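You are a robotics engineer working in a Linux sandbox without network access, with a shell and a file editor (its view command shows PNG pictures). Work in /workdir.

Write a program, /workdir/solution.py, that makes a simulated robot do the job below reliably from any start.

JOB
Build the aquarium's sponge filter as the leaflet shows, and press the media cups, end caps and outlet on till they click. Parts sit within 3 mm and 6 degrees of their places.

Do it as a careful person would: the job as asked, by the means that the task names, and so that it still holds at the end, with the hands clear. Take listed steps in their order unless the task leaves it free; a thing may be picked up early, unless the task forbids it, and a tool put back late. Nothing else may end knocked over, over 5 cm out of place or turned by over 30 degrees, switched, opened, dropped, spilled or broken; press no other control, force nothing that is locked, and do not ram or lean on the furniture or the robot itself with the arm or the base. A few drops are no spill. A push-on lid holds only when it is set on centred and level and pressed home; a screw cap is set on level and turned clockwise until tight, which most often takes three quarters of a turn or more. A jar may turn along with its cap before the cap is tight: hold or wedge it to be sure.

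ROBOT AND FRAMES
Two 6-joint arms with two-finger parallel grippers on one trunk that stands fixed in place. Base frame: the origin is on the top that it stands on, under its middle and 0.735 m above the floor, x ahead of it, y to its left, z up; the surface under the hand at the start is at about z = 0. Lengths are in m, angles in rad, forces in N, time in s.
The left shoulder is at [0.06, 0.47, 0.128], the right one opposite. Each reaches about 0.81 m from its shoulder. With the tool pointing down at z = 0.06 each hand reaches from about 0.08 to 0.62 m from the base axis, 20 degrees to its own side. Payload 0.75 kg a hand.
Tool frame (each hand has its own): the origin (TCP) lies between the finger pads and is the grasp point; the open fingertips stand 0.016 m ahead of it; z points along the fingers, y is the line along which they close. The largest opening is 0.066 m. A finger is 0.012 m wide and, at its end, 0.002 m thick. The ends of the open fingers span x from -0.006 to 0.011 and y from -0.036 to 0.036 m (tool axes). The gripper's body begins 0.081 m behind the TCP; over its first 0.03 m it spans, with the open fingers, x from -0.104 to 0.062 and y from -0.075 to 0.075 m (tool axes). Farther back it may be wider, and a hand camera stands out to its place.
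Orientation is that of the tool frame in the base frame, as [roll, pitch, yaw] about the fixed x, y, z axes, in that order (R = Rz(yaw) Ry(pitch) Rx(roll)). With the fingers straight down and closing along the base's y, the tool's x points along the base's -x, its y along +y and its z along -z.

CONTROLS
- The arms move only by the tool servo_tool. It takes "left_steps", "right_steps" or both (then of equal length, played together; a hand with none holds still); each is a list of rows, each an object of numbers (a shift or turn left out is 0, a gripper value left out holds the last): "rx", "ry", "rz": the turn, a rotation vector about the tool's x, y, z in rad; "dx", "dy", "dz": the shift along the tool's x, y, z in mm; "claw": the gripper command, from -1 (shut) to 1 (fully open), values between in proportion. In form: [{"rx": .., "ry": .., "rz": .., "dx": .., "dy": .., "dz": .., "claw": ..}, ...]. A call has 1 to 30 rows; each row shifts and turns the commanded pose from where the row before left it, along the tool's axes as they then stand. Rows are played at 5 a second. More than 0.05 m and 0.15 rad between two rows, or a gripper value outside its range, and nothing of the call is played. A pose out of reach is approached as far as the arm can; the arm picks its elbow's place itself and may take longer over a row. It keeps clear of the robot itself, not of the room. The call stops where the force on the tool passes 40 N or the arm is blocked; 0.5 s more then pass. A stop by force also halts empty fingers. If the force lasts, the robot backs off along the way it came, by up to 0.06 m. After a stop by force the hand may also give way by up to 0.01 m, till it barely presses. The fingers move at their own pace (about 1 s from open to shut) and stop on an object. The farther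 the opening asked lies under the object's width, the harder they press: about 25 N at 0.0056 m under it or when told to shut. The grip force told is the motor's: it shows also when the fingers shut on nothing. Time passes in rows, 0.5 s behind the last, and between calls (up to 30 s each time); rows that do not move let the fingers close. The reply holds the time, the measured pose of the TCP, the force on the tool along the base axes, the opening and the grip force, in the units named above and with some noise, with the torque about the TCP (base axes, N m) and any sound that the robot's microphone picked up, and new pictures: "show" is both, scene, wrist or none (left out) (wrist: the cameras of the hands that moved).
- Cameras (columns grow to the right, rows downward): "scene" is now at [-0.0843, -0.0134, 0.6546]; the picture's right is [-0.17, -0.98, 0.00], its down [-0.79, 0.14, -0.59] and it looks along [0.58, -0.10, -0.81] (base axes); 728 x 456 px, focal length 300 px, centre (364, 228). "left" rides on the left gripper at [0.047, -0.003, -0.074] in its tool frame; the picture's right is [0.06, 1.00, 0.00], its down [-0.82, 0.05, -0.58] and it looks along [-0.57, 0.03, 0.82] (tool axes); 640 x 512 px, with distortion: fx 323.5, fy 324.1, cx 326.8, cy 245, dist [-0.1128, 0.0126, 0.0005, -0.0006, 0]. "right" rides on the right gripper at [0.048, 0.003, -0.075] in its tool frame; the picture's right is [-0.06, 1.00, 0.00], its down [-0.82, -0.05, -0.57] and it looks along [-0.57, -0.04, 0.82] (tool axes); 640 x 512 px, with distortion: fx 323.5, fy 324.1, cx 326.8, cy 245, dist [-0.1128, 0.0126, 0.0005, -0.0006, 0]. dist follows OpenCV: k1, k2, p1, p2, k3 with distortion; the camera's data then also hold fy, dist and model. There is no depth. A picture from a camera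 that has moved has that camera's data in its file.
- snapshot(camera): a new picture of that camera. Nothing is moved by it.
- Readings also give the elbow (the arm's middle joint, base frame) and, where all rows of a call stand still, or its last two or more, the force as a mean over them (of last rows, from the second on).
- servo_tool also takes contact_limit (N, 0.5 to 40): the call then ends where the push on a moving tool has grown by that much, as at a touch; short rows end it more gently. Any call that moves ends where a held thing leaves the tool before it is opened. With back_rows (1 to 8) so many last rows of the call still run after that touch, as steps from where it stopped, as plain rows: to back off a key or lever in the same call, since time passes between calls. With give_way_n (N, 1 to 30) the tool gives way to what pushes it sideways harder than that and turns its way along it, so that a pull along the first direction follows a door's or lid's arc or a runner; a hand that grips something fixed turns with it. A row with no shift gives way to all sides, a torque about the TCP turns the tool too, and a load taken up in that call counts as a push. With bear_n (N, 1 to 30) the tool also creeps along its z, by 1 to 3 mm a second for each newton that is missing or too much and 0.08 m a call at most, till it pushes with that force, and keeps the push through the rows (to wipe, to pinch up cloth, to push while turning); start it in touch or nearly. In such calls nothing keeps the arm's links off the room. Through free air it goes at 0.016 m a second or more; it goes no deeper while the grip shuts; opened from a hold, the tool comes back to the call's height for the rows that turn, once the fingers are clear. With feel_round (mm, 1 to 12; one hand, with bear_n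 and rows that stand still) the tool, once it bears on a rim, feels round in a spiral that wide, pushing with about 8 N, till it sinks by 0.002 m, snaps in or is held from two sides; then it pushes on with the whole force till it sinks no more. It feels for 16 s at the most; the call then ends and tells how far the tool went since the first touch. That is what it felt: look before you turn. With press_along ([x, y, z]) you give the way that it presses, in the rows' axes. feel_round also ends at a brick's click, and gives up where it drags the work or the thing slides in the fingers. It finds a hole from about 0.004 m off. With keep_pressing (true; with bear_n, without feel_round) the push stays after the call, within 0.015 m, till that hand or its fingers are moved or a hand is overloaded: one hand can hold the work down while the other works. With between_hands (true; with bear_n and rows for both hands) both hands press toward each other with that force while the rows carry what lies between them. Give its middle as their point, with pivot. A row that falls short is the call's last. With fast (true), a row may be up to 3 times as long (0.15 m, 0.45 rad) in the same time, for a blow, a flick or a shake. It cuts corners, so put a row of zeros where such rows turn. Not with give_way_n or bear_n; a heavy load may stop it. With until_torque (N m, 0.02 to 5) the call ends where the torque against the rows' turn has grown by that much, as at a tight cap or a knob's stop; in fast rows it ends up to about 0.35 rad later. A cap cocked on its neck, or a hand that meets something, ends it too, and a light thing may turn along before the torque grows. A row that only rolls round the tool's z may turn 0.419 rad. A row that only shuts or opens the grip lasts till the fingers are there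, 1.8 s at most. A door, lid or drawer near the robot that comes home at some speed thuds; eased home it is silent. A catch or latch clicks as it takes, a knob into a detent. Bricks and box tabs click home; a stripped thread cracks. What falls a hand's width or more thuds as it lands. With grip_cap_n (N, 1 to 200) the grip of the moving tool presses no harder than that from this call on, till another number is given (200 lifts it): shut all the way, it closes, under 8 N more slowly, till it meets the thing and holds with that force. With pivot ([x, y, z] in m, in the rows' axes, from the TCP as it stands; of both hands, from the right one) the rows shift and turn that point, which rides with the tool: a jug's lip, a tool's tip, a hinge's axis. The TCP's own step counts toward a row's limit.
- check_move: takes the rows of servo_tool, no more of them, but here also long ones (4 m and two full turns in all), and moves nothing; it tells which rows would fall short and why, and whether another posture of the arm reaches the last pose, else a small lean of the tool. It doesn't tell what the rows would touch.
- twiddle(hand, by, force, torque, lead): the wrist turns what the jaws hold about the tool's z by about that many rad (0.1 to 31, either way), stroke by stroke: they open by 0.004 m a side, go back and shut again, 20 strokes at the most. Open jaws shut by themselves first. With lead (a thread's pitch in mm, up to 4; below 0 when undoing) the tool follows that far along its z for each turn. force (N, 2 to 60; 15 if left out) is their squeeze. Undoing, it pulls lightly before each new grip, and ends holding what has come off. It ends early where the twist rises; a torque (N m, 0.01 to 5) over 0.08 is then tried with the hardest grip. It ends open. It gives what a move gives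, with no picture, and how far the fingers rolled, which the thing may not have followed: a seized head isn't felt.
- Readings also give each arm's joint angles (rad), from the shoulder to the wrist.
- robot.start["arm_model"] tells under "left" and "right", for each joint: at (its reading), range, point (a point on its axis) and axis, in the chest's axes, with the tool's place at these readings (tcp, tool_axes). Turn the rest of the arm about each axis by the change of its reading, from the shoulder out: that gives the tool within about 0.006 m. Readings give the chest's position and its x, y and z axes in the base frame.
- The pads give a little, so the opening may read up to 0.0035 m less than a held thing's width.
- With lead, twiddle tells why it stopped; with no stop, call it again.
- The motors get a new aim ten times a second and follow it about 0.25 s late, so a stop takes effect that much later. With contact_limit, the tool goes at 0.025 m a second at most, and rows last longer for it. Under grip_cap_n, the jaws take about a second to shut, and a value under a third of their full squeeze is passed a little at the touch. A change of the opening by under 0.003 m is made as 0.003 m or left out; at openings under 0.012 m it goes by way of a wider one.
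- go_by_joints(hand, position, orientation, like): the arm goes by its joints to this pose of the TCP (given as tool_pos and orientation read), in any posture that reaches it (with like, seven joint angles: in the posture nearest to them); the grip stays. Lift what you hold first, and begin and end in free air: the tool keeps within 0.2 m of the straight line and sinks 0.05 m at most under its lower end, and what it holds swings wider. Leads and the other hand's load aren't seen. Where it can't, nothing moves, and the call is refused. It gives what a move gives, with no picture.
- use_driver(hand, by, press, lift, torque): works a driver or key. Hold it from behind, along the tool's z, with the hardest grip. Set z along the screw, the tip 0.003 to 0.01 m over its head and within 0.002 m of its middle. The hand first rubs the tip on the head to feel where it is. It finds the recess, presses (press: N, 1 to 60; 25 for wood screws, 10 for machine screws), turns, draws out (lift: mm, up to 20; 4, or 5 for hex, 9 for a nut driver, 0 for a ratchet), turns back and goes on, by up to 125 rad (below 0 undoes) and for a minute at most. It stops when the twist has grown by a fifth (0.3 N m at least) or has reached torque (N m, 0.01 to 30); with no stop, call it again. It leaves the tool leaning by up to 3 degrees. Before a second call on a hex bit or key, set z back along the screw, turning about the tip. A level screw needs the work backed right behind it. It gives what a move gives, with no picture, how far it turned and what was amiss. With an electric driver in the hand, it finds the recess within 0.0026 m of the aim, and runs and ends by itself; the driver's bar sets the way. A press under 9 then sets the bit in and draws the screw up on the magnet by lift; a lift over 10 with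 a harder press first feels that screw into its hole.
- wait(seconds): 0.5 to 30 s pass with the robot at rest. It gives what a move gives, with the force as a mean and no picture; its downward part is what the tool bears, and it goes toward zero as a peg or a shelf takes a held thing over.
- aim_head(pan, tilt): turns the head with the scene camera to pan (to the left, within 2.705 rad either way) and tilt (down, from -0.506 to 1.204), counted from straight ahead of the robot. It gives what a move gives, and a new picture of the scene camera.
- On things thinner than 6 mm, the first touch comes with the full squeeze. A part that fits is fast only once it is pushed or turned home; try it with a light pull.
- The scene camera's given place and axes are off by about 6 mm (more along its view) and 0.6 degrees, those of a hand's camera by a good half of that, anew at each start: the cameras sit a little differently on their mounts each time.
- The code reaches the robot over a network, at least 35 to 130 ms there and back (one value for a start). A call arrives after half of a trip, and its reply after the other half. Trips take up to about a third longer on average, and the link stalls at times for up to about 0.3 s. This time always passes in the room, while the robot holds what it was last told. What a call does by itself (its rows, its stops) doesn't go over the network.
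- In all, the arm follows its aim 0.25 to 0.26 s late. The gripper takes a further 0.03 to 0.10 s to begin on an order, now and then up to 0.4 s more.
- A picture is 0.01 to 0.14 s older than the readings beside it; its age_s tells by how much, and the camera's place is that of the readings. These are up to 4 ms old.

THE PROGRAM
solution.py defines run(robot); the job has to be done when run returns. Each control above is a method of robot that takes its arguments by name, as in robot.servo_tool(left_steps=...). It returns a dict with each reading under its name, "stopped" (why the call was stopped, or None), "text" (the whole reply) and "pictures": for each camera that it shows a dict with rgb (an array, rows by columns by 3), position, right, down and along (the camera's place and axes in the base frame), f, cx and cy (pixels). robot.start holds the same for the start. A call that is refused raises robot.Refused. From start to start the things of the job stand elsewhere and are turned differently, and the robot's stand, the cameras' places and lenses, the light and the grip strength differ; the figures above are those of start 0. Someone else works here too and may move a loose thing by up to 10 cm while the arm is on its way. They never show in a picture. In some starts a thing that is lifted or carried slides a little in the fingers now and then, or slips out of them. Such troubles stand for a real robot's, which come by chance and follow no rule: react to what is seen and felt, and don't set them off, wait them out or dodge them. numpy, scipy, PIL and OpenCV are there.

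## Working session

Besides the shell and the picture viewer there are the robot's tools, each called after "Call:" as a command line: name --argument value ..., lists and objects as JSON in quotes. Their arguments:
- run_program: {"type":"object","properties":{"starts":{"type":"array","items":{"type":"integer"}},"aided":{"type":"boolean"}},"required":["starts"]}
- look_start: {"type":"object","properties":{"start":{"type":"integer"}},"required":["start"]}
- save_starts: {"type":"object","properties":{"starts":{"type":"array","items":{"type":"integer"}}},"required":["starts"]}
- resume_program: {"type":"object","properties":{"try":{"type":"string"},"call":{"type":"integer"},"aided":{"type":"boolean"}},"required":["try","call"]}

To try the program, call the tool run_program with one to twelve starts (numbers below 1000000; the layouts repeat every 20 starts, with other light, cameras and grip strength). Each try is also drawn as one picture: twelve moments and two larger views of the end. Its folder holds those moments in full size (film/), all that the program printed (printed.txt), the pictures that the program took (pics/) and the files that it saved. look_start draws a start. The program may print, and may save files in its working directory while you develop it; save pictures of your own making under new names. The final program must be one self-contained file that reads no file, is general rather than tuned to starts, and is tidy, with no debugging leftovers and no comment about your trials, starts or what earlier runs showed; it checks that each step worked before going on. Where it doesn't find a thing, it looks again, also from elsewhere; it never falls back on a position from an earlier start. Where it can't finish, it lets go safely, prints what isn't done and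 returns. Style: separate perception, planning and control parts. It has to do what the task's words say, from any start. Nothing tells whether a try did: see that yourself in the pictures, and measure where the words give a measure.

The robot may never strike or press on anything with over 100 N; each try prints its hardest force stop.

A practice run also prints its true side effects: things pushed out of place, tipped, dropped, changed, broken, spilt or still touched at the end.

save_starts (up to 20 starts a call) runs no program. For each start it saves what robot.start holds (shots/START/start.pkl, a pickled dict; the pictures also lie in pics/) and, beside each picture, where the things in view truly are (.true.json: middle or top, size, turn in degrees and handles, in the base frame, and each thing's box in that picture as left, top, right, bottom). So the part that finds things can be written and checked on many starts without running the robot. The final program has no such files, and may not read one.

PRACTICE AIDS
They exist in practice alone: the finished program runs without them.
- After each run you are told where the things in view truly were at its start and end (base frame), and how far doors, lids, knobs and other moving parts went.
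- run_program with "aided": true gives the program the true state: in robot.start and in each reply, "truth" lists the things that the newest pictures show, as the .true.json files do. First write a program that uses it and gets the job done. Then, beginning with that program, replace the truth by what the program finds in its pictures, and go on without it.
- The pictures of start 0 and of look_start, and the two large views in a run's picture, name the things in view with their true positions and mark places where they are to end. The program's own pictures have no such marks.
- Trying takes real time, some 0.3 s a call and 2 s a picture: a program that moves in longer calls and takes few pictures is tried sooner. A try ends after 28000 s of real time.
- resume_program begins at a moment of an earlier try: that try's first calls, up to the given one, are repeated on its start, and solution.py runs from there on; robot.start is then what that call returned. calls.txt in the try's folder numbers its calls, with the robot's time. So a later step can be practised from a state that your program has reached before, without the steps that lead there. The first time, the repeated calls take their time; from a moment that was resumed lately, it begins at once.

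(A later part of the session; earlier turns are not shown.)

```bash
cd /workdir/dev; cat p1_geom.py p2_solid.py p3_parts.py p4_edges.py
```

```text
import copy
from collections import Counter, namedtuple
from dataclasses import dataclass
from functools import cache
from itertools import islice, product

import cv2
import numpy as np
from scipy import ndimage
from scipy.linalg import block_diag
from scipy.spatial import ConvexHull
from scipy.spatial.transform import Rotation

MM = 1e-3
DEG = np.pi / 180
X, Y, Z = np.eye(3)


# ======================================================================
# Geometry.  Poses are 4 x 4 matrices; a twist is (shift, turn).
# ======================================================================

def unit(v):
    return v / np.maximum(np.linalg.norm(v, axis=-1, keepdims=True), 1e-12)


def skew(v):
    return np.array([[0, -v[2], v[1]], [v[2], 0, -v[0]], [-v[1], v[0], 0]])


def turn(vector):
    """Rotation matrix of a rotation vector."""
    return cv2.Rodrigues(np.asarray(vector, float))[0]


def turn_vector(rotation):
    return Rotation.from_matrix(rotation).as_rotvec()


def turn_between(a, b):
    """The shortest rotation that takes direction a to direction b."""
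    axis = np.cross(a, b)
    return turn(unit(axis) * np.arctan2(np.linalg.norm(axis), a @ b))


def pose(position=(0, 0, 0), rotation=np.eye(3)):
    result = np.eye(4)
    result[:3, :3], result[:3, 3] = rotation, position
    return result


def inverse(frame):
    return pose(-frame[:3, :3].T @ frame[:3, 3], frame[:3, :3].T)


def transform(frame, points):
    """Points (n x 3) carried by one frame, or by each of a stack of frames."""
    moved = np.asarray(points) @ np.swapaxes(frame[..., :3, :3], -1, -2)
    return moved + (frame[:3, 3] if frame.ndim == 2 else frame[..., None, :3, 3])


def shifted(frame, shift):
    result = frame.copy()
    result[..., :3, 3] += shift
    return result


def about(axis, angle):
    """A pose, or a stack of them, turned about a unit axis through the origin."""
    angle, cross = np.asarray(angle)[..., None, None], np.pad(skew(axis), (0, 1))
    return np.eye(4) + np.sin(angle) * cross + (1 - np.cos(angle)) * cross @ cross


def nudged(frame, twist):
    """The frame shifted, and turned about its own origin, in its parent's axes."""
    return pose(frame[:3, 3] + twist[:3], turn(twist[3:]) @ frame[:3, :3])


def twist_between(start, end):
    """The twist for which nudged(start, twist) is end."""
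    return np.r_[end[:3, 3] - start[:3, 3], turn_vector(end[:3, :3] @ start[:3, :3].T)]


def lever(offset):
    """Maps a twist about one point to the twist about a point this far from it."""
    result = np.eye(6)
    result[:3, 3:] = -skew(offset)
    return result


def both(rotation):
    """The rotation applied to both halves of a twist."""
    return np.kron(np.eye(2), rotation)


def spread(shift, angle):
    """Covariance of a twist from standard deviations in mm and degrees."""
    return np.diag(np.r_[np.ones(3) * shift * MM, np.ones(3) * angle * DEG] ** 2)


def tilt_of(frame):
    return np.arccos(np.clip(frame[2, 2], -1, 1))


def upright(frame):
    return tilt_of(frame) < 8 * DEG


# ======================================================================
# Models: every thing is a few convex solids of known size and colour.
# ======================================================================

# Paints as (brightness, greenness, blueness), counted from the board's: see shade().
LOOKS = {
    "room": (0.15, -0.15, 0.05), "unsure": (-0.6, -0.05, 0.1), "board": (0, 0, 0),
    "wood": (-0.05, -0.43, -0.25), "bore": (-0.9, -0.41, -0.2), "finger": (-1.25, -0.1, 0.05),
    "black": (-1.08, -0.06, 0.14), "slate": (-0.7, -0.06, 0.18), "media": (-0.25, -0.09, 0),
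    "green": (-0.6, 1.1, -0.32), "deep green": (-1.6, 1.0, -0.2), "clear green": (-0.18, 0.37, -0.16),
    "blue": (-0.52, 0.6, 0.7), "deep blue": (-1.35, 0.44, 0.69),
}
PAINTS, SHADES = list(LOOKS), np.array(list(LOOKS.values()), np.float32)
GROUND = [PAINTS.index("board"), PAINTS.index("wood")]
FAR = 30 * MM


class Solid:
    """A convex solid, with the planes of its faces and the edges between them."""

    def __init__(self, points, paint, top=None):
        points = np.asarray(points, float)
        hull = ConvexHull(points)
        planes, face = np.unique(hull.equations.round(6) + 0.0, axis=0, return_inverse=True)
        face = face.ravel()
        self.normals, self.offsets = planes[:, :3], -planes[:, 3]
        self.paint = np.where(self.normals[:, 2] > 0.99, PAINTS.index(top or paint), PAINTS.index(paint))
        edges = [(*np.delete(hull.simplices[i], k), face[i], face[j])
                 for i, row in enumerate(hull.neighbors) for k, j in enumerate(row)
                 if i < j and face[i] != face[j]]
        edges = np.array(edges)
        self.ends, self.sides = points[edges[:, :2]], edges[:, 2:]
        self.triangles, self.faces = points[hull.simplices], face
        self.centre = (points.min(0) + points.max(0)) / 2
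        self.radius = np.linalg.norm(points - self.centre, axis=1).max()

    def moved(self, frame):
        """A copy of the solid, carried to another place; the frame may also squash it."""
        other = copy.copy(self)
        other.ends, other.triangles, other.centre = (
            transform(frame, p) for p in (self.ends, self.triangles, self.centre))
        other.normals = unit(self.normals @ np.linalg.inv(frame[:3, :3]))
        other.offsets = (transform(frame, self.normals * self.offsets[:, None]) * other.normals).sum(1)
        return other

    def skin(self, spacing):
        """Points spread over the surface, with the corners among them."""
        n = int(2 * self.radius / spacing) + 2
        shares = np.array([(i, j, n - i - j) for i in range(n + 1) for j in range(n + 1 - i)]) / n
        corners = np.unique(self.triangles.reshape(-1, 3), axis=0)
        points = np.vstack([corners, (shares @ self.triangles).reshape(-1, 3)])
        chosen = np.unique(np.floor(points / spacing), axis=0, return_index=True)[1]
        return points[np.union1d(chosen, np.arange(8))]

    def gap(self, points):
        """Distance of points from the solid (below zero inside it), up to FAR."""
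        result = np.full(points.shape[:-1], FAR)
        near = ((points - self.centre) ** 2).sum(-1) < (self.radius + FAR) ** 2
        result[near] = (points[near] @ self.normals.T - self.offsets).max(1).clip(None, FAR)
        return result

    def outline(self, eye):
        """The edges that show from the eye: the contour, and where two paints meet."""
        facing = (self.normals @ eye > self.offsets)[self.sides]
        paints = self.paint[self.sides]
        contour = facing[:, 0] != facing[:, 1]
        return self.ends[contour | (facing.all(1) & (paints[:, 0] != paints[:, 1]))]

    def cast(self, eye, rays):
        """For unit rays from the eye: which of them hit, how far off, and on what paint."""
        to_centre = self.centre - eye
        near = np.flatnonzero(to_centre @ to_centre - (rays @ to_centre) ** 2 < self.radius ** 2)
        slope = rays[near] @ self.normals.T
        with np.errstate(divide="ignore", invalid="ignore"):
            reach = (self.offsets - self.normals @ eye) / slope
        entry = np.where(slope < 0, reach, -np.inf)
        face, depth = entry.argmax(1), entry.max(1, initial=-np.inf)
        hit = (depth > 0) & (depth < np.where(slope >= 0, reach, np.inf).min(1, initial=np.inf))
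        return near[hit], depth[hit], self.paint[face[hit]]


def lathe(rings, paint, top=None, sides=40):
    """A solid of revolution from (radius, height) pairs in mm."""
    angles = np.arange(sides) * 2 * np.pi / sides
    points = [(r * np.cos(a), r * np.sin(a), z) for r, z in rings for a in angles]
    return Solid(np.array(points) * MM, paint, top)


def disc(radius, height, paint):
    """The look of a hole in a flat face."""
    return lathe([(radius, height - 0.05), (radius, height + 0.05)], paint)


def box(low, high, paint, top=None, rounding=0.0):
    """A box between two corners in mm, with its edges rounded."""
    corners = np.array([(x, y, z) for x in (-1, 1) for y in (-1, 1) for z in (-1, 1)])
    middle, half = np.add(low, high) / 2, np.subtract(high, low) / 2 - rounding
    fan = unit(np.array([(i, j, 3 - i - j) for i in range(4) for j in range(4 - i)], float))
    points = middle + corners[:, None] * (half + rounding * fan)
    return Solid(points.reshape(-1, 3) * MM, paint, top)


class Shape:
    """Solids in a common frame, and points on them for checks of clearance."""

    def __init__(self, solids, spacing=8):
        self.solids = solids
        self.points = np.vstack([solid.skin(spacing * MM) for solid in solids])
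        self.centre = (self.points.min(0) + self.points.max(0)) / 2
        self.reach = np.linalg.norm(self.points - self.centre, axis=1).max()


Grip = namedtuple("Grip", "frames width cost")
ALL_ROUND = about(Z, np.arange(0, 360, 15) * DEG)


def grip_at(height, width, cost=0.0, turns=ALL_ROUND, aside=0.0):
    """A place to take a part (mm).  The jaws close along the y axis of any of the turns."""
    return Grip(pose(np.array([aside, 0, height]) * MM) @ turns, width * MM, cost)


class Kind(Shape):
    """A sort of thing.  Its frame is in the middle of its underside, z along its axis.

    `lying` lists how else it can be set down than upright, and `fallen` how else it may be found,
    both as (tilt, roll about its axis) in degrees.
    A keyed thing is one that does not look the same from all round; a soft one squashes in a grip.
    """

    def __init__(self, name, count, paint, solids, grips=(), lying=(), fallen=(), keyed=False, soft=False, spacing=8):
        super().__init__(solids, spacing)
        self.name, self.count, self.paint = name, count, PAINTS.index(paint)
        self.grips, self.keyed, self.soft, self.steady = grips, keyed, soft, 1 + len(lying)
        turns = [about(Y, tilt * DEG) @ about(Z, roll * DEG) for tilt, roll in ((0, 0), *lying, *fallen)]
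        self.rests = [self._set_down(frame) for frame in turns]
        self.samples = self._sample_surface(int(100 + 1200 * self.reach))

    def _sample_surface(self, count):
        """Points spread evenly over the outer surface, with their normals and paints."""
        corners = np.vstack([solid.triangles for solid in self.solids])
        areas = np.linalg.norm(np.cross(corners[:, 1] - corners[:, 0], corners[:, 2] - corners[:, 0]), axis=1)
        random = np.random.default_rng(0)
        chosen = np.searchsorted(np.cumsum(areas), (np.arange(count) + 0.5) / count * areas.sum())
        points = np.einsum("nk,nkj->nj", random.dirichlet(np.ones(3), count), corners[chosen])
        normals = np.vstack([solid.normals[solid.faces] for solid in self.solids])[chosen]
        paints = np.concatenate([solid.paint[solid.faces] for solid in self.solids])[chosen]
        outer = np.min([solid.gap(points + 0.5 * MM * normals) for solid in self.solids], 0) > 0
        return points[outer], normals[outer], paints[outer]

    def _set_down(self, frame):
        """The turned part standing on z = 0, with its middle over the origin."""
        middle, lowest = transform(frame, self.centre), transform(frame, self.points)[:, 2].min()
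        return shifted(frame, -np.r_[middle[:2], lowest])


BOARD_TOP = 9 * MM
FOOT_TOP = 24.2 * MM
STUD_PITCH = 64.2
SPOUT = pose((0, 0, 22.6 * MM), turn(-Y * np.pi / 2))

FOOT = Kind("foot", 1, "slate", [box((-34.9, -100, 0), (34.9, 100, 24.2), "slate", rounding=5)] + [
    solid.moved(pose((0, y * MM, 0))) for y in (-STUD_PITCH, 0, STUD_PITCH)
    for solid in (lathe([(7.9, 24.2), (7.9, 33.1), (6.6, 34.4)], "green"), disc(4.9, 34.4, "slate"))
], keyed=True)
CUP = Kind("media cup", 2, "slate", [
    lathe([(25, 0), (25, 10)], "slate"), lathe([(24.4, 10), (24.4, 18)], "unsure"),
    lathe([(24.4, 18), (24.4, 34)], "media"), lathe([(25, 34), (25, 46)], "slate"), disc(8.3, 46, "unsure"),
], [grip_at(36, 50), grip_at(26, 50, 1)], [(90, 0)])
TUBE = Kind("lift tube", 1, "clear green", [
    lathe([(13.3, 0), (13.3, 16.4), (9.7, 20)], "black"),
    lathe([(8.7, 20), (8.7, 159), (7.7, 160)], "clear green"),
], [grip_at(80, 17.4), grip_at(60, 17.4, 0.5), grip_at(100, 17.4, 1), grip_at(125, 17.4, 3)], [(91.8, 0)])
STRAINER = Kind("strainer", 2, "green", [
    lathe([(6.6, 0), (7.6, 1), (7.6, 11.5)], "green"), lathe([(13.9, 11.5), (13.9, 15.2)], "green"),
    lathe([(7.9, 15.2), (7.9, 85.2), (6.8, 86.3)], "green"),
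], [grip_at(45, 15.8), grip_at(60, 15.8, 0.5), grip_at(74, 15.8, 1.5)], [(94.8, 0)], [(68, 0)])
SPONGE = Kind("sponge", 2, "blue", [
    lathe([(25.7, 0), (25.7, 60.2)], "blue"), disc(8.3, 60.2, "deep blue"), disc(8.3, 0, "deep blue"),
], [grip_at(42, 51.4), grip_at(30, 51.4, 0.5)], [(90, 0)], soft=True)
CAP = Kind("end cap", 2, "black", [lathe([(13.85, 0), (13.85, 16.3), (12.2, 18)], "black")],
           [grip_at(11, 27.7)], [(90, 0)])
OUTLET = Kind("outlet", 1, "green", [
    lathe([(13.5, 0), (13.5, 31.1), (9.6, 35)], "green"), disc(9.1, 0, "deep green"),
    lathe([(8.25, 0), (8.25, 26.1)], "green").moved(SPOUT), disc(6.7, 26.1, "black").moved(SPOUT),
], [grip_at(22.6, 27, 0, about(Z, [0, np.pi])), grip_at(22.6, 39.6, 0, about(Z, [-np.pi / 2, np.pi / 2]), -6.3),
    grip_at(17.5, 35, 1, about(X, [-np.pi / 2, np.pi / 2]))],
    [(90, 101), (90, -101)], [(180, 0)], keyed=True)
BLOCK = Kind("block", 2, "wood", [box((-20.1, -20.1, 0), (20.1, 20.1, 13.6), "wood"), disc(9, 13.6, "bore")],
             keyed=True)
BOARD = Kind("board", 1, "board", [box((-162, -439.5, -9), (162, 439.5, 0), "board")], keyed=True, spacing=40)
PARTS = (CUP, TUBE, STRAINER, SPONGE, CAP, OUTLET)
KINDS = (BOARD, BLOCK, FOOT, *PARTS)

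TABLE = Shape([box((-150, -700, -20), (800, 700, 0), "wood")], 400)
LEAFLET_ROOM = Shape([Solid(np.array([(x, y, z) for y in (-440, 440) for x, z in (
    (184, -9), (334, 256), (420, 256), (420, -9))]) * MM, "room")], 200)


@dataclass(eq=False)
class Step:
    kind: Kind
    seat: np.ndarray
    depth: float
    clicks: bool


def steps_for(kind, studs, height, depth, clicks):
    """Where parts belong in the foot's frame, and how far they slide on to get there (mm)."""
    return [Step(kind, pose(np.array([0, stud * STUD_PITCH, height]) * MM), depth * MM, clicks)
            for stud in studs]


STEPS = (steps_for(CUP, (1, -1), 24.2, 10.2, True) + steps_for(TUBE, (0,), 24.2, 10.2, False)
         + steps_for(STRAINER, (1, -1), 58.7, 11.5, False) + steps_for(SPONGE, (1, -1), 73.9, 71.1, False)
         + steps_for(CAP, (1, -1), 134.5, 10.5, True) + steps_for(OUTLET, (0,), 172.2, 12, True))


def finger(side):
    """One finger in the tool's frame with the jaws shut: blade, root and knuckle."""
    tip = [(x, y, 16.6) for x in (-2.4, 7.6) for y in (0, 1.6)]
    waist = [(-21.6, 5.3, -36.6), (-21.6, 20, -36.6), (18.2, 5.3, -36.6), (18.2, 25.1, -36.6)]
    root = [(x, y, -74) for x in (-35, 19.7) for y in (9.1, 29)]
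    knuckle = [(16.1 + 10.9 * np.cos(a), y, 10.9 * np.sin(a) - 50)
               for a in np.arange(16) * np.pi / 8 for y in (6.5, 30.5)]
    return Shape([Solid(np.array(corners) * (MM, side * MM, MM), "finger")
                  for corners in (tip + waist, waist + root, knuckle)], 7)


FINGERS = {side: finger(side) for side in (-1, 1)}
WIDEST = 66 * MM
PAD = np.array([2.6, 0, 11]) * MM
PALM = Shape([box(low, high, "unsure") for low, high in (
    ((-28, -76, -112), (28, 76, -77)), ((30, -16, -102), (64, 16, -72)),
    ((-106, -38, -155), (-25, 38, -84)), ((-32, -35, -225), (32, 35, -112)))], 12)
FOREARM = Shape([box((-38, -45, -30), (38, 45, 320), "unsure")], 25)
UPPER_ARM = Shape([box((-85, -60, -40), (45, 60, 330), "unsure")], 40)


# ======================================================================
# Perception, part 1: matching a model's outline to a picture.
# ======================================================================

PIXEL_CENTRE = 0.5
FEWEST_EDGE_POINTS = 10
EDGE_NOISE = 0.6


def shade(rgb):
    """Brightness and two hue measures, whose differences do not depend on the light."""
    r, g, b = np.moveaxis(np.log(np.asarray(rgb, np.float32) + 10), -1, 0)
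    return np.stack([(r + g + b) / 3, 1.6 * (g - r), 1.3 * (b - g)], -1)


class Picture:
    """An image with its lens, and the camera's pose as the robot reports it."""

    def __init__(self, camera, data):
        self.camera = camera
        self.rgb = np.asarray(data["rgb"], np.float32)
        self.size = np.array(self.rgb.shape[1::-1])
        self.focal = np.array([data["f"], data.get("fy", data["f"])])
        self.centre = np.array([data["cx"], data["cy"]]) - PIXEL_CENTRE
        self.dist = np.array(data.get("dist", np.zeros(5)), float)
        axes = np.array([data["right"], data["down"], data["along"]], float).T
        self.reported = pose(data["position"], Rotation.from_matrix(axes).as_matrix())
        self.shades = shade(self.rgb)
        self._gradients = {}

    def _warp(self, xy):
        k1, k2, p1, p2, k3 = self.dist
        x, y = xy[..., 0], xy[..., 1]
        r2 = np.minimum(x * x + y * y, 3.0)
        radial = 1 + r2 * (k1 + r2 * (k2 + r2 * k3))
        return np.stack([x * radial + 2 * p1 * x * y + p2 * (r2 + 2 * x * x),
                         y * radial + 2 * p2 * x * y + p1 * (r2 + 2 * y * y)], -1)

    def project(self, points):
        """Pixels of points in the camera's frame."""
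        return self._warp(points[..., :2] / np.maximum(points[..., 2:], 1e-4)) * self.focal + self.centre

    def rays(self, pixels):
        """Unit rays through pixels, in the camera's frame."""
        seen = (pixels - self.centre) / self.focal
        xy = seen.copy()
        for _ in range(10 if self.dist.any() else 0):
            xy += seen - self._warp(xy)
        return unit(np.concatenate([xy, np.ones_like(xy[..., :1])], -1))

    def inside(self, pixels, margin=3):
        return ((pixels > margin) & (pixels < self.size - 1 - margin)).all(-1)

    def frames(self, shape, frame):
        """Whether most of a shape, at a pose in the camera's frame, lies within the picture."""
        points = transform(frame, shape.points)
        return np.mean(self.inside(self.project(points)) & (points[:, 2] > 0.02)) > 0.65

    def sample(self, pixels):
        pixels = pixels.astype(np.float32)
        return cv2.remap(self.rgb, pixels[..., 0], pixels[..., 1], cv2.INTER_CUBIC,
                         borderMode=cv2.BORDER_REPLICATE).clip(0)

    def gradients(self, blur):
        """Slopes of the shades to the right and downward, scaled to the height of a step."""
        if blur not in self._gradients:
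            smooth = cv2.GaussianBlur(self.shades, (0, 0), blur) * (2.5 * np.hypot(blur, 0.8) / 8)
            slopes = np.stack([cv2.Sobel(smooth, -1, 1, 0), cv2.Sobel(smooth, -1, 0, 1)], 2)
            slopes[[0, -1]] = slopes[:, [0, -1]] = 0
            self._gradients[blur] = slopes
        return self._gradients[blur]


def cast(things, rays):
    """First hits of camera rays on things, given as (solids, pose in the camera's frame).

    Returns for each ray the index of the thing (-1 for none), the distance and the paint.
    """
    which, paint = np.full(len(rays), -1), np.zeros(len(rays), int)
    depth = np.full(len(rays), np.inf)
    for index, (solids, frame) in enumerate(things):
        eye, local = inverse(frame)[:3, 3], rays @ frame[:3, :3]
        for solid in solids:
            hit, distance, colour = solid.cast(eye, local)
            nearer = distance < depth[hit]
            hit = hit[nearer]
            which[hit], depth[hit], paint[hit] = index, distance[nearer], colour[nearer]
    return which, depth, paint


class Outline:
    """Points on the visible edges of one thing, each with the step in colour to expect.

    Shadows fall on the ground, so against it a step in hue counts for more than one in brightness.
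    """

    def __init__(self, picture, solids, frame, others, spacing=2.0, most=200):
        self.picture = picture
        eye = inverse(frame)[:3, 3]
        ends = np.concatenate([solid.outline(eye) for solid in solids])
        points, along = self._spread(ends, frame, spacing, most)
        seen = transform(frame, points)
        pixels = picture.project(seen)
        tangent = unit(picture.project(seen + 1e-5 * along @ frame[:3, :3].T) - pixels)
        normals = tangent[:, ::-1] * (1, -1)
        probes = pixels[:, None] + normals[:, None] * np.array([-2.0, -0.4, 0.4, 2.0])[:, None]
        hits = cast([(solids, frame)] + others, picture.rays(probes.reshape(-1, 2)))
        which, depth, paint = (h.reshape(-1, 4) for h in hits)
        step = SHADES[paint[:, 2]] - SHADES[paint[:, 1]]
        keep = (((which[:, 1:3] == 0).any(1))
                & (depth[:, 1:3].max(1) > np.linalg.norm(seen, axis=1) - 1.5 * MM)
                & (paint[:, 0] == paint[:, 1]) & (paint[:, 2] == paint[:, 3])
                & (paint != PAINTS.index("unsure")).all(1) & (np.linalg.norm(step, axis=1) > 0.3))
        self.points, self.pixels, self.normals = points[keep], pixels[keep], normals[keep]
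        on_ground = np.isin(paint[keep, 1:3], GROUND).any(1)
        self.weights = np.ones((keep.sum(), 3), np.float32)
        self.weights[:, 0] /= 1 + 3 * on_ground * np.linalg.norm(step[keep, 1:], axis=1)
        self.step = step[keep] * self.weights

    def _spread(self, ends, frame, spacing, most):
        """Evenly spaced points (and directions) on those parts of the edges that are in view."""
        cuts = np.ceil(np.linalg.norm(ends[:, 1] - ends[:, 0], axis=1) / (6 * MM)).astype(int)
        edge = np.repeat(np.arange(len(ends)), cuts)
        piece = (ends[edge, 1] - ends[edge, 0]) / cuts[edge, None]
        start = ends[edge, 0] + piece * (np.arange(len(edge)) - (np.cumsum(cuts) - cuts)[edge])[:, None]
        a, b = (self.picture.project(transform(frame, p)) for p in (start, start + piece))
        length = np.linalg.norm(b - a, axis=1) * (self.picture.inside(a) & self.picture.inside(b))
        total = np.cumsum(length)
        spacing = max(spacing, total[-1] / (2 * most))
        marks = np.arange(spacing / 2, total[-1], spacing)
        at = np.searchsorted(total, marks)
        share = 1 - (total[at] - marks) / length[at]
        return start[at] + share[:, None] * piece[at], unit(piece[at])

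    def __len__(self):
        return len(self.points)

    def motion(self, frame):
        """How each point moves in the picture (px) for a twist of the thing: n x 2 x 6."""
        seen = transform(frame, self.points)
        moved = self.picture.project(seen[:, None] + 1e-6 * np.eye(3)) - self.picture.project(seen)[:, None]
        shift = moved.transpose(0, 2, 1) / 1e-6
        return np.concatenate([shift, np.cross((seen - frame[:3, 3])[:, None], shift)], 2)

    def _likeness(self, found, step):
        """From 0 to 1: how well steps of shade found in the picture answer the expected ones."""
        size = np.linalg.norm(step, axis=-1)
        along = (found * step).sum(-1) / size
        agree = along / (np.linalg.norm(found, axis=-1) + 0.03)
        return np.tanh(np.clip(along, 0, None) / (0.45 * size)) * np.clip(2 * agree - 0.7, 0, 1)

    def rate(self, moves, chosen, blur):
        """Mean likeness of the chosen points under each of many trial moves (trials x n x 2)."""
        at = np.clip(np.rint(self.pixels[chosen] + moves), 0, self.picture.size - 1).astype(int)
        slopes = self.picture.gradients(blur)[at[..., 1], at[..., 0]] * self.weights[chosen, None]
        n = self.normals[chosen, :, None].astype(np.float32)
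        across = slopes[:, :, 0] * n[:, 0] + slopes[:, :, 1] * n[:, 1]
        askew = slopes[:, :, 0] * n[:, 1] - slopes[:, :, 1] * n[:, 0]
        a2, b2 = (across ** 2).sum(-1), (askew ** 2).sum(-1)
        return (self._likeness(across, self.step[chosen]) * (a2 / (a2 + 2 * b2 + 1e-6))).mean(1)

    def search(self, reach):
        """Likeness of the edges found along each normal, and their exact offsets (px)."""
        offsets = np.arange(-2 * reach - 6, 2 * reach + 7) / 2
        line = self.pixels[:, None] + offsets[:, None] * self.normals[:, None]
        side = self.normals[:, None, ::-1] * (1, -1)
        profile = sum(self.picture.sample(line + s * side) for s in (-1, 0, 1)) / 3
        tones = ndimage.uniform_filter1d(shade(profile), 3, axis=1) * self.weights[:, None]
        likeness = self._likeness(np.roll(tones, -3, 1) - np.roll(tones, 3, 1), self.step[:, None])
        rise = np.roll(profile, -3, 1) - np.roll(profile, 3, 1)
        slope = ndimage.gaussian_filter1d(profile, 1.3, axis=1, order=1)
        before, here, after = ((np.roll(slope, s, 1) * rise).sum(2) for s in (1, 0, -1))
        peak = (here > 0) & (here >= before) & (here > after)
        exact = offsets + peak * 0.25 * (before - after) / np.minimum(before - 2 * here + after, -1e-6)
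        return (likeness * peak * self.picture.inside(line, 1))[:, 6:-6], exact[:, 6:-6]


class Match:
    """The pose of a thing in the camera's frame, fitted to the picture's edges.

    It starts from an expected pose and its covariance.  `quality` is the share of the
    outline that was found; `info` and `pull` are the normal equations of the edges alone.
    """

    def __init__(self, picture, solids, frame, covariance, others):
        self.frame, self.quality, self.count, self.good = frame, 0.0, 0, False
        self.info, self.pull, self.surprise = np.zeros((6, 6)), np.zeros(6), 0.0
        covariance = covariance + spread(0.15, 0.15)
        prior = np.linalg.inv(covariance)
        outline = Outline(picture, solids, frame, others)
        if len(outline) < FEWEST_EDGE_POINTS:
            return
        self.frame = nudged(frame, self._rough(outline, frame, np.linalg.cholesky(covariance)))
        for reach, widths in ((5, (3.0, 2.0, 1.4, 1.0)), (3, (1.4, 1.0, 0.7, 0.7))):
            outline = Outline(picture, solids, self.frame, others)
            if len(outline) < FEWEST_EDGE_POINTS:
                self.quality = 0.0
                return
            self._refine(outline, prior, twist_between(self.frame, frame), reach, widths)
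        miss = twist_between(frame, self.frame)
        self.surprise = np.sqrt(miss @ prior @ miss)

    def evidence(self):
        """The pose that the edges alone speak for, and rows that weigh a twist away from it."""
        scale = np.sqrt(np.diag(spread(1, 1)))
        sizes, modes = np.linalg.eigh(self.info * np.outer(scale, scale))
        sizes, modes = sizes[sizes > 0.02], modes[:, sizes > 0.02]
        twist = scale * (modes @ (modes.T @ (scale * self.pull) / sizes))
        return (modes * np.sqrt(sizes)).T / scale, nudged(self.frame, twist)

    @staticmethod
    def _rough(outline, frame, root):
        """The best of many random twists, narrowed down from blurred to sharp edges."""
        random = np.random.default_rng(0)
        chosen = np.unique(np.linspace(0, len(outline) - 1, 70).astype(int))
        motion = (outline.motion(frame)[chosen] @ root).reshape(-1, 6)
        _, sizes, modes = np.linalg.svd(motion / np.sqrt(len(chosen)), full_matrices=False)
        if sizes[0] < 0.7:
            return np.zeros(6)
        motion = (motion @ modes.T).astype(np.float32)
        blurs = (4, 2, 1) if sizes[0] > 8 else (2, 1) if sizes[0] > 2 else (1,)
        count = int(np.clip(12 * np.prod(1 + 1.2 * sizes / blurs[0]), 200, 5000))
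        trials = random.normal(size=(count, 6)) * np.where(sizes > blurs[0] / 3, 1.35, 0)
        for blur in blurs + (1,):
            moves = (trials.astype(np.float32) @ motion.T).reshape(len(trials), -1, 2)
            merit = outline.rate(moves, chosen, blur) - 0.004 * (trials ** 2).sum(1)
            best = trials[np.argsort(-merit)[:20]]
            jitter = random.normal(size=(25, 20, 6)) * np.minimum(0.6 * blur / sizes, 0.6)
            trials = np.vstack([best, (best + jitter).reshape(-1, 6)])
        return root @ modes.T @ best[0]

    def _refine(self, outline, prior, to_expected, reach, widths):
        """Robust least squares on the edges near the outline."""
        likeness, offsets = outline.search(reach)
        slopes = np.einsum("nk,nkj->nj", outline.normals, outline.motion(self.frame))
        twist, rows = np.zeros(6), np.arange(len(outline))
        for width in widths:
            misses = offsets - (slopes @ twist)[:, None]
            weights = likeness * np.exp(-0.5 * (misses / width) ** 2)
            pick = weights.argmax(1)
            weight, offset = weights[rows, pick], offsets[rows, pick]
            weighted = slopes.T * (weight / EDGE_NOISE ** 2)
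            self.info, pull = weighted @ slopes, weighted @ offset
            twist = np.linalg.solve(self.info + prior, pull + prior @ to_expected)
        self.frame, self.pull = nudged(self.frame, twist), pull - self.info @ twist
        self.quality, self.count = np.minimum(weight / 0.5, 1).mean(), len(outline)
```

```bash
cd /workdir/dev; cat p5_belief.py p6_find.py
```

```text
# ======================================================================
# Perception, part 2: one Kalman filter for the poses of arms, cameras and things.
# ======================================================================

class Belief:
    """The joint uncertainty of its members.  It also stands for the base frame."""

    pose = np.eye(4)

    def __init__(self):
        self.covariance, self.members = np.zeros((0, 0)), []

    def enrol(self, member, covariance):
        first = len(self.covariance)
        self.covariance = block_diag(self.covariance, covariance)
        self.members.append(member)
        return slice(first, len(self.covariance))

    def slopes(self):
        return np.zeros((6, len(self.covariance)))

    def restate(self, slot, slopes, noise=0.0):
        """Makes the errors in a slot a linear function of all present errors, plus noise."""
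        self.covariance[slot] = slopes @ self.covariance
        self.covariance[:, slot] = self.covariance @ slopes.T
        self.covariance[slot, slot] += noise

    def update(self, measure, noise):
        """Takes in a measurement; measure() gives its slopes and what is still unexplained."""
        total = np.zeros(len(self.covariance))
        for _ in range(3):
            slopes, miss = measure()
            shared = self.covariance @ slopes.T
            gain = np.linalg.solve(slopes @ shared + noise, shared.T).T
            change = gain @ (miss + slopes @ total) - total
            total += change
            for member in self.members:
                member.correct(change[member.slot])
        self.covariance -= gain @ shared.T
        self.covariance = (self.covariance + self.covariance.T) / 2


class Frame:
    """A frame with an uncertain pose in its parent."""

    def __init__(self, belief, parent, local, covariance):
        self.belief, self.parent, self.local = belief, parent, local
        self.slot = belief.enrol(self, covariance)

    @property
    def pose(self):
        return self.parent.pose @ self.local

    def correct(self, change):
        self.local = nudged(self.local, change)

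    def slopes(self):
        """How the pose in the base frame depends on the filter's errors."""
        axes = self.parent.pose[:3, :3]
        result = lever(axes @ self.local[:3, 3]) @ self.parent.slopes()
        result[:, self.slot] += both(axes)
        return result

    def seen_from(self, other):
        """The pose in another frame, and its slopes."""
        own, base = self.pose, other.pose
        slopes = self.slopes() - lever(own[:3, 3] - base[:3, 3]) @ other.slopes()
        return inverse(base) @ own, both(base[:3, :3].T) @ slopes

    def doubt_from(self, other):
        slopes = self.seen_from(other)[1]
        return slopes @ self.belief.covariance @ slopes.T

    def measure(self, other, local, rows, noise):
        """Takes in that the pose in another frame is `local`, as far as `rows` tell it."""
        def explain():
            expected, slopes = self.seen_from(other)
            return rows @ slopes, rows @ twist_between(expected, local)
        self.belief.update(explain, noise)

    def attach(self, parent):
        """From now on the frame moves with another parent."""
        self.local, slopes = self.seen_from(parent)
        self.belief.restate(self.slot, slopes)
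        self.parent = parent

    def place(self, parent, local, covariance):
        """Forgets the old pose for a new one."""
        self.parent, self.local = parent, local
        self.belief.restate(self.slot, self.belief.slopes(), covariance)

    def loosen(self, covariance):
        """Allows for a move of this size, in the parent's axes."""
        self.belief.covariance[self.slot, self.slot] += covariance

    def fade(self, kept, covariance):
        """Lets part of a passing error go, and a new one come."""
        slopes = self.belief.slopes()
        slopes[:, self.slot] = kept * np.eye(6)
        self.belief.restate(self.slot, slopes, (1 - kept ** 2) * covariance)
        self.local = nudged(np.eye(4), kept * twist_between(np.eye(4), self.local))


class Body(Frame):
    """A thing in the room.  Its parent is the base frame if it is loose, a tool if it is held,
    and the foot if it sits on the place of some `step`; `home` tells that it has been pressed home.
    """

    def __init__(self, kind, belief, parent, local, covariance):
        super().__init__(belief, parent, local, covariance)
        self.kind, self.step, self.home, self.leaning = kind, None, False, False

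    def slack(self, size):
        """Covariance of a move by about so many mm, of the sort that the body's state allows."""
        if isinstance(self.parent, Body):
            return spread(np.array([0.3, 0.3, 1]) * size, 0.6 * size)
        if self.parent is self.belief:
            return resting_doubt(self.kind, self.local, size / 3, self.leaning)
        carry = lever(self.local[:3, 3] - PAD)
        return carry @ spread(np.array([1, 0.4, 1]) * size, np.array([1, 2.5, 1]) * size) @ carry.T

    def rest(self, frame, scale, leaning=False):
        """From now on the body is loose, and rests somewhere near a pose."""
        self.place(self.belief, frame, resting_doubt(self.kind, frame, scale, leaning))
        self.step, self.home, self.leaning = None, False, leaning


def resting_doubt(kind, frame, scale, leaning):
    """Covariance of a guess at a thing's pose, which either rests flat on the ground or may lean."""
    reach, yaw = scale * max(3.0, kind.reach / MM / 30), scale * min(7, 200 * MM / kind.reach)
    height, tilt = min(scale, 1) * np.array((2.0, 5) if leaning else (0.2, 0.15) if upright(frame) else (0.4, 0.8))
    carry = lever(-frame[:3, :3] @ kind.centre)
    return carry @ spread(np.array([reach, reach, height]), np.array([tilt, tilt, yaw])) @ carry.T


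class Chain:
    """The kinematics of an arm: waist, shoulder, elbow, forearm roll, wrist and tool roll."""

    AXES = (Z, Y, Y, Z, Y, Z)
    LOW = np.array([-150, -60, 24, -150, 14, -167]) * DEG
    HIGH = np.array([150, 75, 155, 150, 119, 167]) * DEG

    def __init__(self, model, chest):
        joints = np.array(model["point"] + [model["tcp"]])[[1, 3, 5, 7]] + chest
        self.shoulder = joints[0]
        self.upper, self.fore, self.hand = np.linalg.norm(np.diff(joints, axis=0), axis=1)

    def frames(self, angles):
        """The frame behind each joint, and that of the tool; for one posture or a stack."""
        frame, result = pose(self.shoulder), []
        for index, length in enumerate((0, 0, self.upper, 0, self.fore, 0)):
            frame = frame @ pose(length * Z) @ about(self.AXES[index], angles[..., index])
            result.append(frame)
        return result + [frame @ pose(self.hand * Z)]

    def tool(self, angles):
        return self.frames(angles)[-1]

    def solve(self, tool):
        """Joint angles, elbow up, for one pose or a stack.  Out of reach the arm stretches."""
        wrist = tool[..., :3, 3] - self.hand * tool[..., :3, 2] - self.shoulder
        x, y, z = np.moveaxis(wrist, -1, 0)
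        cosine = (x * x + y * y + z * z - self.upper ** 2 - self.fore ** 2) / (2 * self.upper * self.fore)
        waist, elbow = np.arctan2(y, x), np.arccos(np.clip(cosine, -1, 1))
        shoulder = (np.arctan2(np.hypot(x, y), z)
                    - np.arctan2(self.fore * np.sin(elbow), self.upper + self.fore * np.cos(elbow)))
        rest = about(Y, -shoulder - elbow) @ about(Z, -waist) @ tool
        return np.stack([waist, shoulder, elbow, np.arctan2(rest[..., 1, 2], rest[..., 0, 2]),
                         np.arccos(np.clip(rest[..., 2, 2], -1, 1)),
                         np.arctan2(rest[..., 2, 1], -rest[..., 2, 0])], -1)

    def room(self, angles):
        """How far the joint nearest to its limit is from it."""
        return np.minimum(angles - self.LOW, self.HIGH - angles).min(-1)

    def jacobian(self, angles):
        *joints, tool = self.frames(angles)
        axes = np.array([frame[:3, :3] @ axis for frame, axis in zip(joints, self.AXES)])
        arms = tool[:3, 3] - np.array([frame[:3, 3] for frame in joints])
        return np.hstack([np.cross(axes, arms), axes]).T

    def weight(self, angles):
        """Rough torque of the arm's weight on each joint, as a share of its largest."""
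        _, upper, fore, _, hand, _, _ = self.frames(angles)
        lean = [np.cross(frame[..., :3, 2], -Z) for frame in (upper, fore, hand)]
        loads = (0.55 * lean[0] + 0.35 * lean[1] + 0.1 * lean[2], 0.8 * lean[1] + 0.2 * lean[2], lean[2])
        result = np.zeros(np.shape(angles))
        for joint, frame, load in zip((1, 2, 4), (upper, fore, hand), loads):
            result[..., joint] = (frame[..., :3, 1] * load).sum(-1)
        return result


class Linkage:
    """Where an arm truly is: offsets and sag of its joints, shifts of its base and tool."""

    PRIOR = np.diag(np.r_[[2 * DEG] * 3, [3 * DEG] * 3, [0.5 * DEG] * 6, [6 * MM] * 3, [1.5 * MM] * 3] ** 2)

    def __init__(self, belief, chain):
        self.belief, self.chain, self.errors = belief, chain, np.zeros(len(self.PRIOR))
        self.slot = belief.enrol(self, self.PRIOR)
        self.set(np.zeros(6))

    def set(self, read):
        """Takes the joint angles as they are read."""
        offsets, sag, base, tool = np.split(self.errors, [6, 12, 15])
        self.read, self.weight = read, self.chain.weight(read)
        self.angles = read + offsets + sag * self.weight
        self.pose = pose(base) @ self.chain.tool(self.angles) @ pose(tool)
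        self._slopes = None

    def correct(self, change):
        self.errors += change
        self.set(self.read)

    def slopes(self):
        if self._slopes is None:
            joints, shift = self.chain.jacobian(self.angles), np.eye(6, 3)
            self._slopes = np.hstack([joints, joints * self.weight, shift, shift @ self.pose[:3, :3]])
        result = self.belief.slopes()
        result[:, self.slot] = self._slopes
        return result

    def solve(self, frame):
        """The true joint angles for a pose, or a stack of them."""
        return self.chain.solve(pose(-self.errors[12:15]) @ frame @ pose(-self.errors[15:]))

    def frames(self, angles):
        """The true frames of upper arm, forearm and tool at true joint angles."""
        _, upper, _, fore, _, _, tool = (pose(self.errors[12:15]) @ f for f in self.chain.frames(angles))
        return upper, fore, tool @ pose(self.errors[15:])

    def as_read(self, angles):
        """What the joints would read at these true angles."""
        rough = angles - self.errors[:6]
        return rough - self.errors[6:12] * self.chain.weight(rough)


# ======================================================================
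# Perception, part 3: finding things whose place is not known.
# ======================================================================

WORK_PLACE = np.array([0.35, 0])

Sighting = namedtuple("Sighting", "kind rest leaning frame quality gain share")


class Finder:
    """Looks in one picture for things that would explain it better than the known ones do."""

    LEAST_SHARE = 0.3
    LEAST_QUALITY = 0.55
    GOOD_QUALITY = 0.85
    LEVELS = np.array([0, 9, 22.6, 33.2, 55, 69.2, 79.2, 143.1]) * MM

    def __init__(self, picture, view, scenery, level):
        """`view` is the camera's pose; `level` gives the height of the ground at points."""
        self.picture, self.view, self.scenery, self.level = picture, view, list(scenery), level
        self.stride = 1 if picture.camera == "scene" else 2
        columns, rows = np.meshgrid(*(np.arange(0, n, self.stride) for n in picture.size))
        self.grid = rows.shape
        self.rays = picture.rays(np.stack([columns, rows], -1).reshape(-1, 2).astype(float))
        _, self.depth, paint = cast(self.scenery, self.rays)
        shades = picture.shades[rows, columns].reshape(-1, 3)
        ground = paint == PAINTS.index("board")
        if ground.sum() < 2000:
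            spots = transform(view, self.rays * np.minimum(self.depth, 9)[:, None])
            ground |= (paint == PAINTS.index("wood")) & (np.abs(spots[:, :2] - WORK_PLACE) < (0.1, 0.25)).all(1)
        if ground.any():
            shades = shades - np.median(shades[ground], 0)
        self.misfits = np.array([self._misfit(shades, look) for look in SHADES])
        self.misfits[:2] = 0.5
        self.misfit = self.misfits[paint, np.arange(len(paint))]
        self.telling = paint > 1

    @staticmethod
    def _misfit(shades, look):
        """From 0 to 1: how unlike a paint each pixel is."""
        tolerance = np.r_[0.5, [0.06 + 0.2 * np.hypot(*look[1:])] * 2].astype(np.float32)
        return 1 - np.exp(-0.25 * (((shades - look) / tolerance) ** 2).sum(1))

    def _cover(self, kind, frame):
        """The pixels that a thing would take, with their depth and paint; and how many it spans."""
        which, depth, paint = cast([(kind.solids, inverse(self.view) @ frame)], self.rays)
        shown = np.flatnonzero((depth < self.depth + 2 * MM) & (which == 0))
        return shown, depth[shown], paint[shown], (which == 0).sum()

    def gain(self, kind, frame):
        """By how many pixels a thing improves the explanation, and that as a share of its size."""
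        shown, _, paint, spanned = self._cover(kind, frame)
        telling = self.telling[shown] & (paint > 1)
        gain = (self.misfit[shown] - self.misfits[paint, shown])[telling].sum()
        return gain, gain / max(telling.sum(), 0.4 * spanned, 1)

    def refutes(self, kind, frame):
        """Whether the picture shows other colours where a thing should be."""
        shown, _, paint, spanned = self._cover(kind, frame)
        misfits = self.misfits[paint, shown][paint > 1]
        return len(misfits) > max(25, 0.3 * spanned) and (misfits.mean() > 0.8 or self.gain(kind, frame)[1] < -0.15)

    def _rough_gains(self, kind, frames):
        """About the same for many poses, from points on the surface."""
        points, normals, paints = kind.samples
        seen = inverse(self.view) @ frames
        points, normals = transform(seen, points), normals @ np.swapaxes(seen[:, :3, :3], 1, 2)
        distance = np.linalg.norm(points, axis=2)
        area = np.clip(-(points * normals).sum(2), 0, None) / distance ** 3
        pixels = self.picture.project(points)
        column, row = np.moveaxis(np.rint(pixels / self.stride).astype(int), -1, 0)
        at = np.ravel_multi_index((row, column), self.grid, mode="clip")
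        counts = self.picture.inside(pixels, 0) & self.telling[at] & (distance < self.depth[at] + 4 * MM)
        return (area * counts * (self.misfit[at] - self.misfits[paints, at])).sum(1)

    def _guesses(self, kind, rest, region):
        """Promising poses of one kind in one way of resting."""
        middle = transform(rest, kind.centre)[2]
        gains = (self.misfit - self.misfits[kind.paint]) * self.telling
        rays = self.rays[gains > 0.45] @ self.view[:3, :3].T
        rays, eye = rays[rays[:, 2] < -0.2], self.view[:3, 3]
        spots = np.vstack([eye + rays * (height + middle - eye[2]) / rays[:, 2:] for height in self.LEVELS])
        spots = spots[np.abs(spots[:, 2] - middle - self.level(kind, spots)) < 3 * MM]
        pitch = max(7 * MM, kind.reach / 8)
        cells, sizes = np.unique(np.rint(spots[region(spots), :2] / pitch), axis=0, return_counts=True)
        spots = cells[np.argsort(-sizes)[:400]] * pitch
        yaws = np.arange(0, 360, 20) * DEG if kind.keyed or rest[2, 2] ** 2 < 0.9 else [0.0]
        trials = np.array([(*spot, yaw) for spot in spots for yaw in yaws]).reshape(-1, 3)
        if not len(trials):
            return []

        def frames(trials):
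            lifts = np.c_[trials[:, :2], self.level(kind, trials)]
            return shifted(about(Z, trials[:, 2]) @ rest, lifts)

        def gains_of(trials):
            return np.concatenate([self._rough_gains(kind, frames(trials[first:first + 1000]))
                                   for first in range(0, len(trials), 1000)])

        random, gains, guesses = np.random.default_rng(0), gains_of(trials), []
        while gains.max() > 0 and len(guesses) < 2 * kind.count + 3:
            best = trials[gains.argmax()]
            turned = np.cos(trials[:, 2] - best[2]) < 0.5
            gains[(np.linalg.norm(trials[:, :2] - best[:2], axis=1) < kind.reach) & ~turned] = 0
            for scale in (0.6, 0.3, 0.15):
                near = best + np.vstack([np.zeros(3), random.normal(size=(50, 3))]) * scale * (pitch, pitch, 0.35)
                best = near[gains_of(near).argmax()]
            guesses.append(frames(best[None])[0])
        return guesses

    def _sightings(self, kind, rest, flat):
        """A guess, sharpened on the picture's edges: resting flat if it may and, if that fits badly, leaning."""
        back = inverse(self.view)
        if not self.picture.frames(kind, back @ rest) or self.gain(kind, rest)[1] < 0.6 * self.LEAST_SHARE:
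            return
        for leaning in [False] * flat + [True] * (kind in PARTS):
            doubt = both(back[:3, :3]) @ resting_doubt(kind, rest, 1, leaning) @ both(back[:3, :3]).T
            match = Match(self.picture, kind.solids, back @ rest, doubt, self.scenery)
            frame = self.view @ match.frame
            yield Sighting(kind, rest, leaning, frame, match.quality, *self.gain(kind, frame))
            if match.quality > self.GOOD_QUALITY:
                return

    def find(self, wanted, region, known, seats):
        """Up to so many things of each kind.  Large things go first, lest small ones are seen in them.

        `known` are sightings (with no rest) that stand unless a better one is found;
        `seats` are poses off the ground at which things may be, as (kind, pose).
        """
        wanted = Counter(wanted)
        for kinds in ((BOARD,), (FOOT,), (SPONGE, CUP, BLOCK), (TUBE, STRAINER, OUTLET), (CAP,)):
            kinds = [kind for kind in kinds if wanted[kind] > 0]
            guesses = [(kind, frame, not 0.2 < abs(rest[2, 2]) < 0.9) for kind in kinds
                       for rest in kind.rests for frame in self._guesses(kind, rest, region)]
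            guesses += [(kind, frame, False) for kind, frame in seats if kind in kinds]
            sightings = [sighting for guess in guesses for sighting in self._sightings(*guess)]
            sightings += [sighting for sighting in known if sighting.kind in kinds]
            while sightings := [s for s in sightings if wanted[s.kind] > 0
                                and s.share > self.LEAST_SHARE and s.quality > self.LEAST_QUALITY]:
                best = max(sightings, key=self._merit)
                yield best
                wanted[best.kind] -= 1
                self.accept(best.kind, best.frame)
                sightings = [Sighting(*s[:5], *self.gain(s.kind, s.frame)) for s in sightings]

    @staticmethod
    def _merit(sighting):
        """Where a round thing shows too small to tell how it rests, it is taken to stand upright."""
        usual = upright(sighting.frame) and not sighting.kind.keyed
        merit = (sighting.gain + 6 * np.sqrt(sighting.gain) * usual) * (1 + sighting.quality)
        return merit * (1.04 if sighting.rest is None else 1) * (0.9 if sighting.leaning else 1)

    def accept(self, kind, frame):
        """Adds a thing to what explains the picture."""
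        shown, self.depth[shown], paint, _ = self._cover(kind, frame)
        self.misfit[shown], self.telling[shown] = self.misfits[paint, shown], kind is BOARD
        self.scenery.append((kind.solids, inverse(self.view) @ frame))
```

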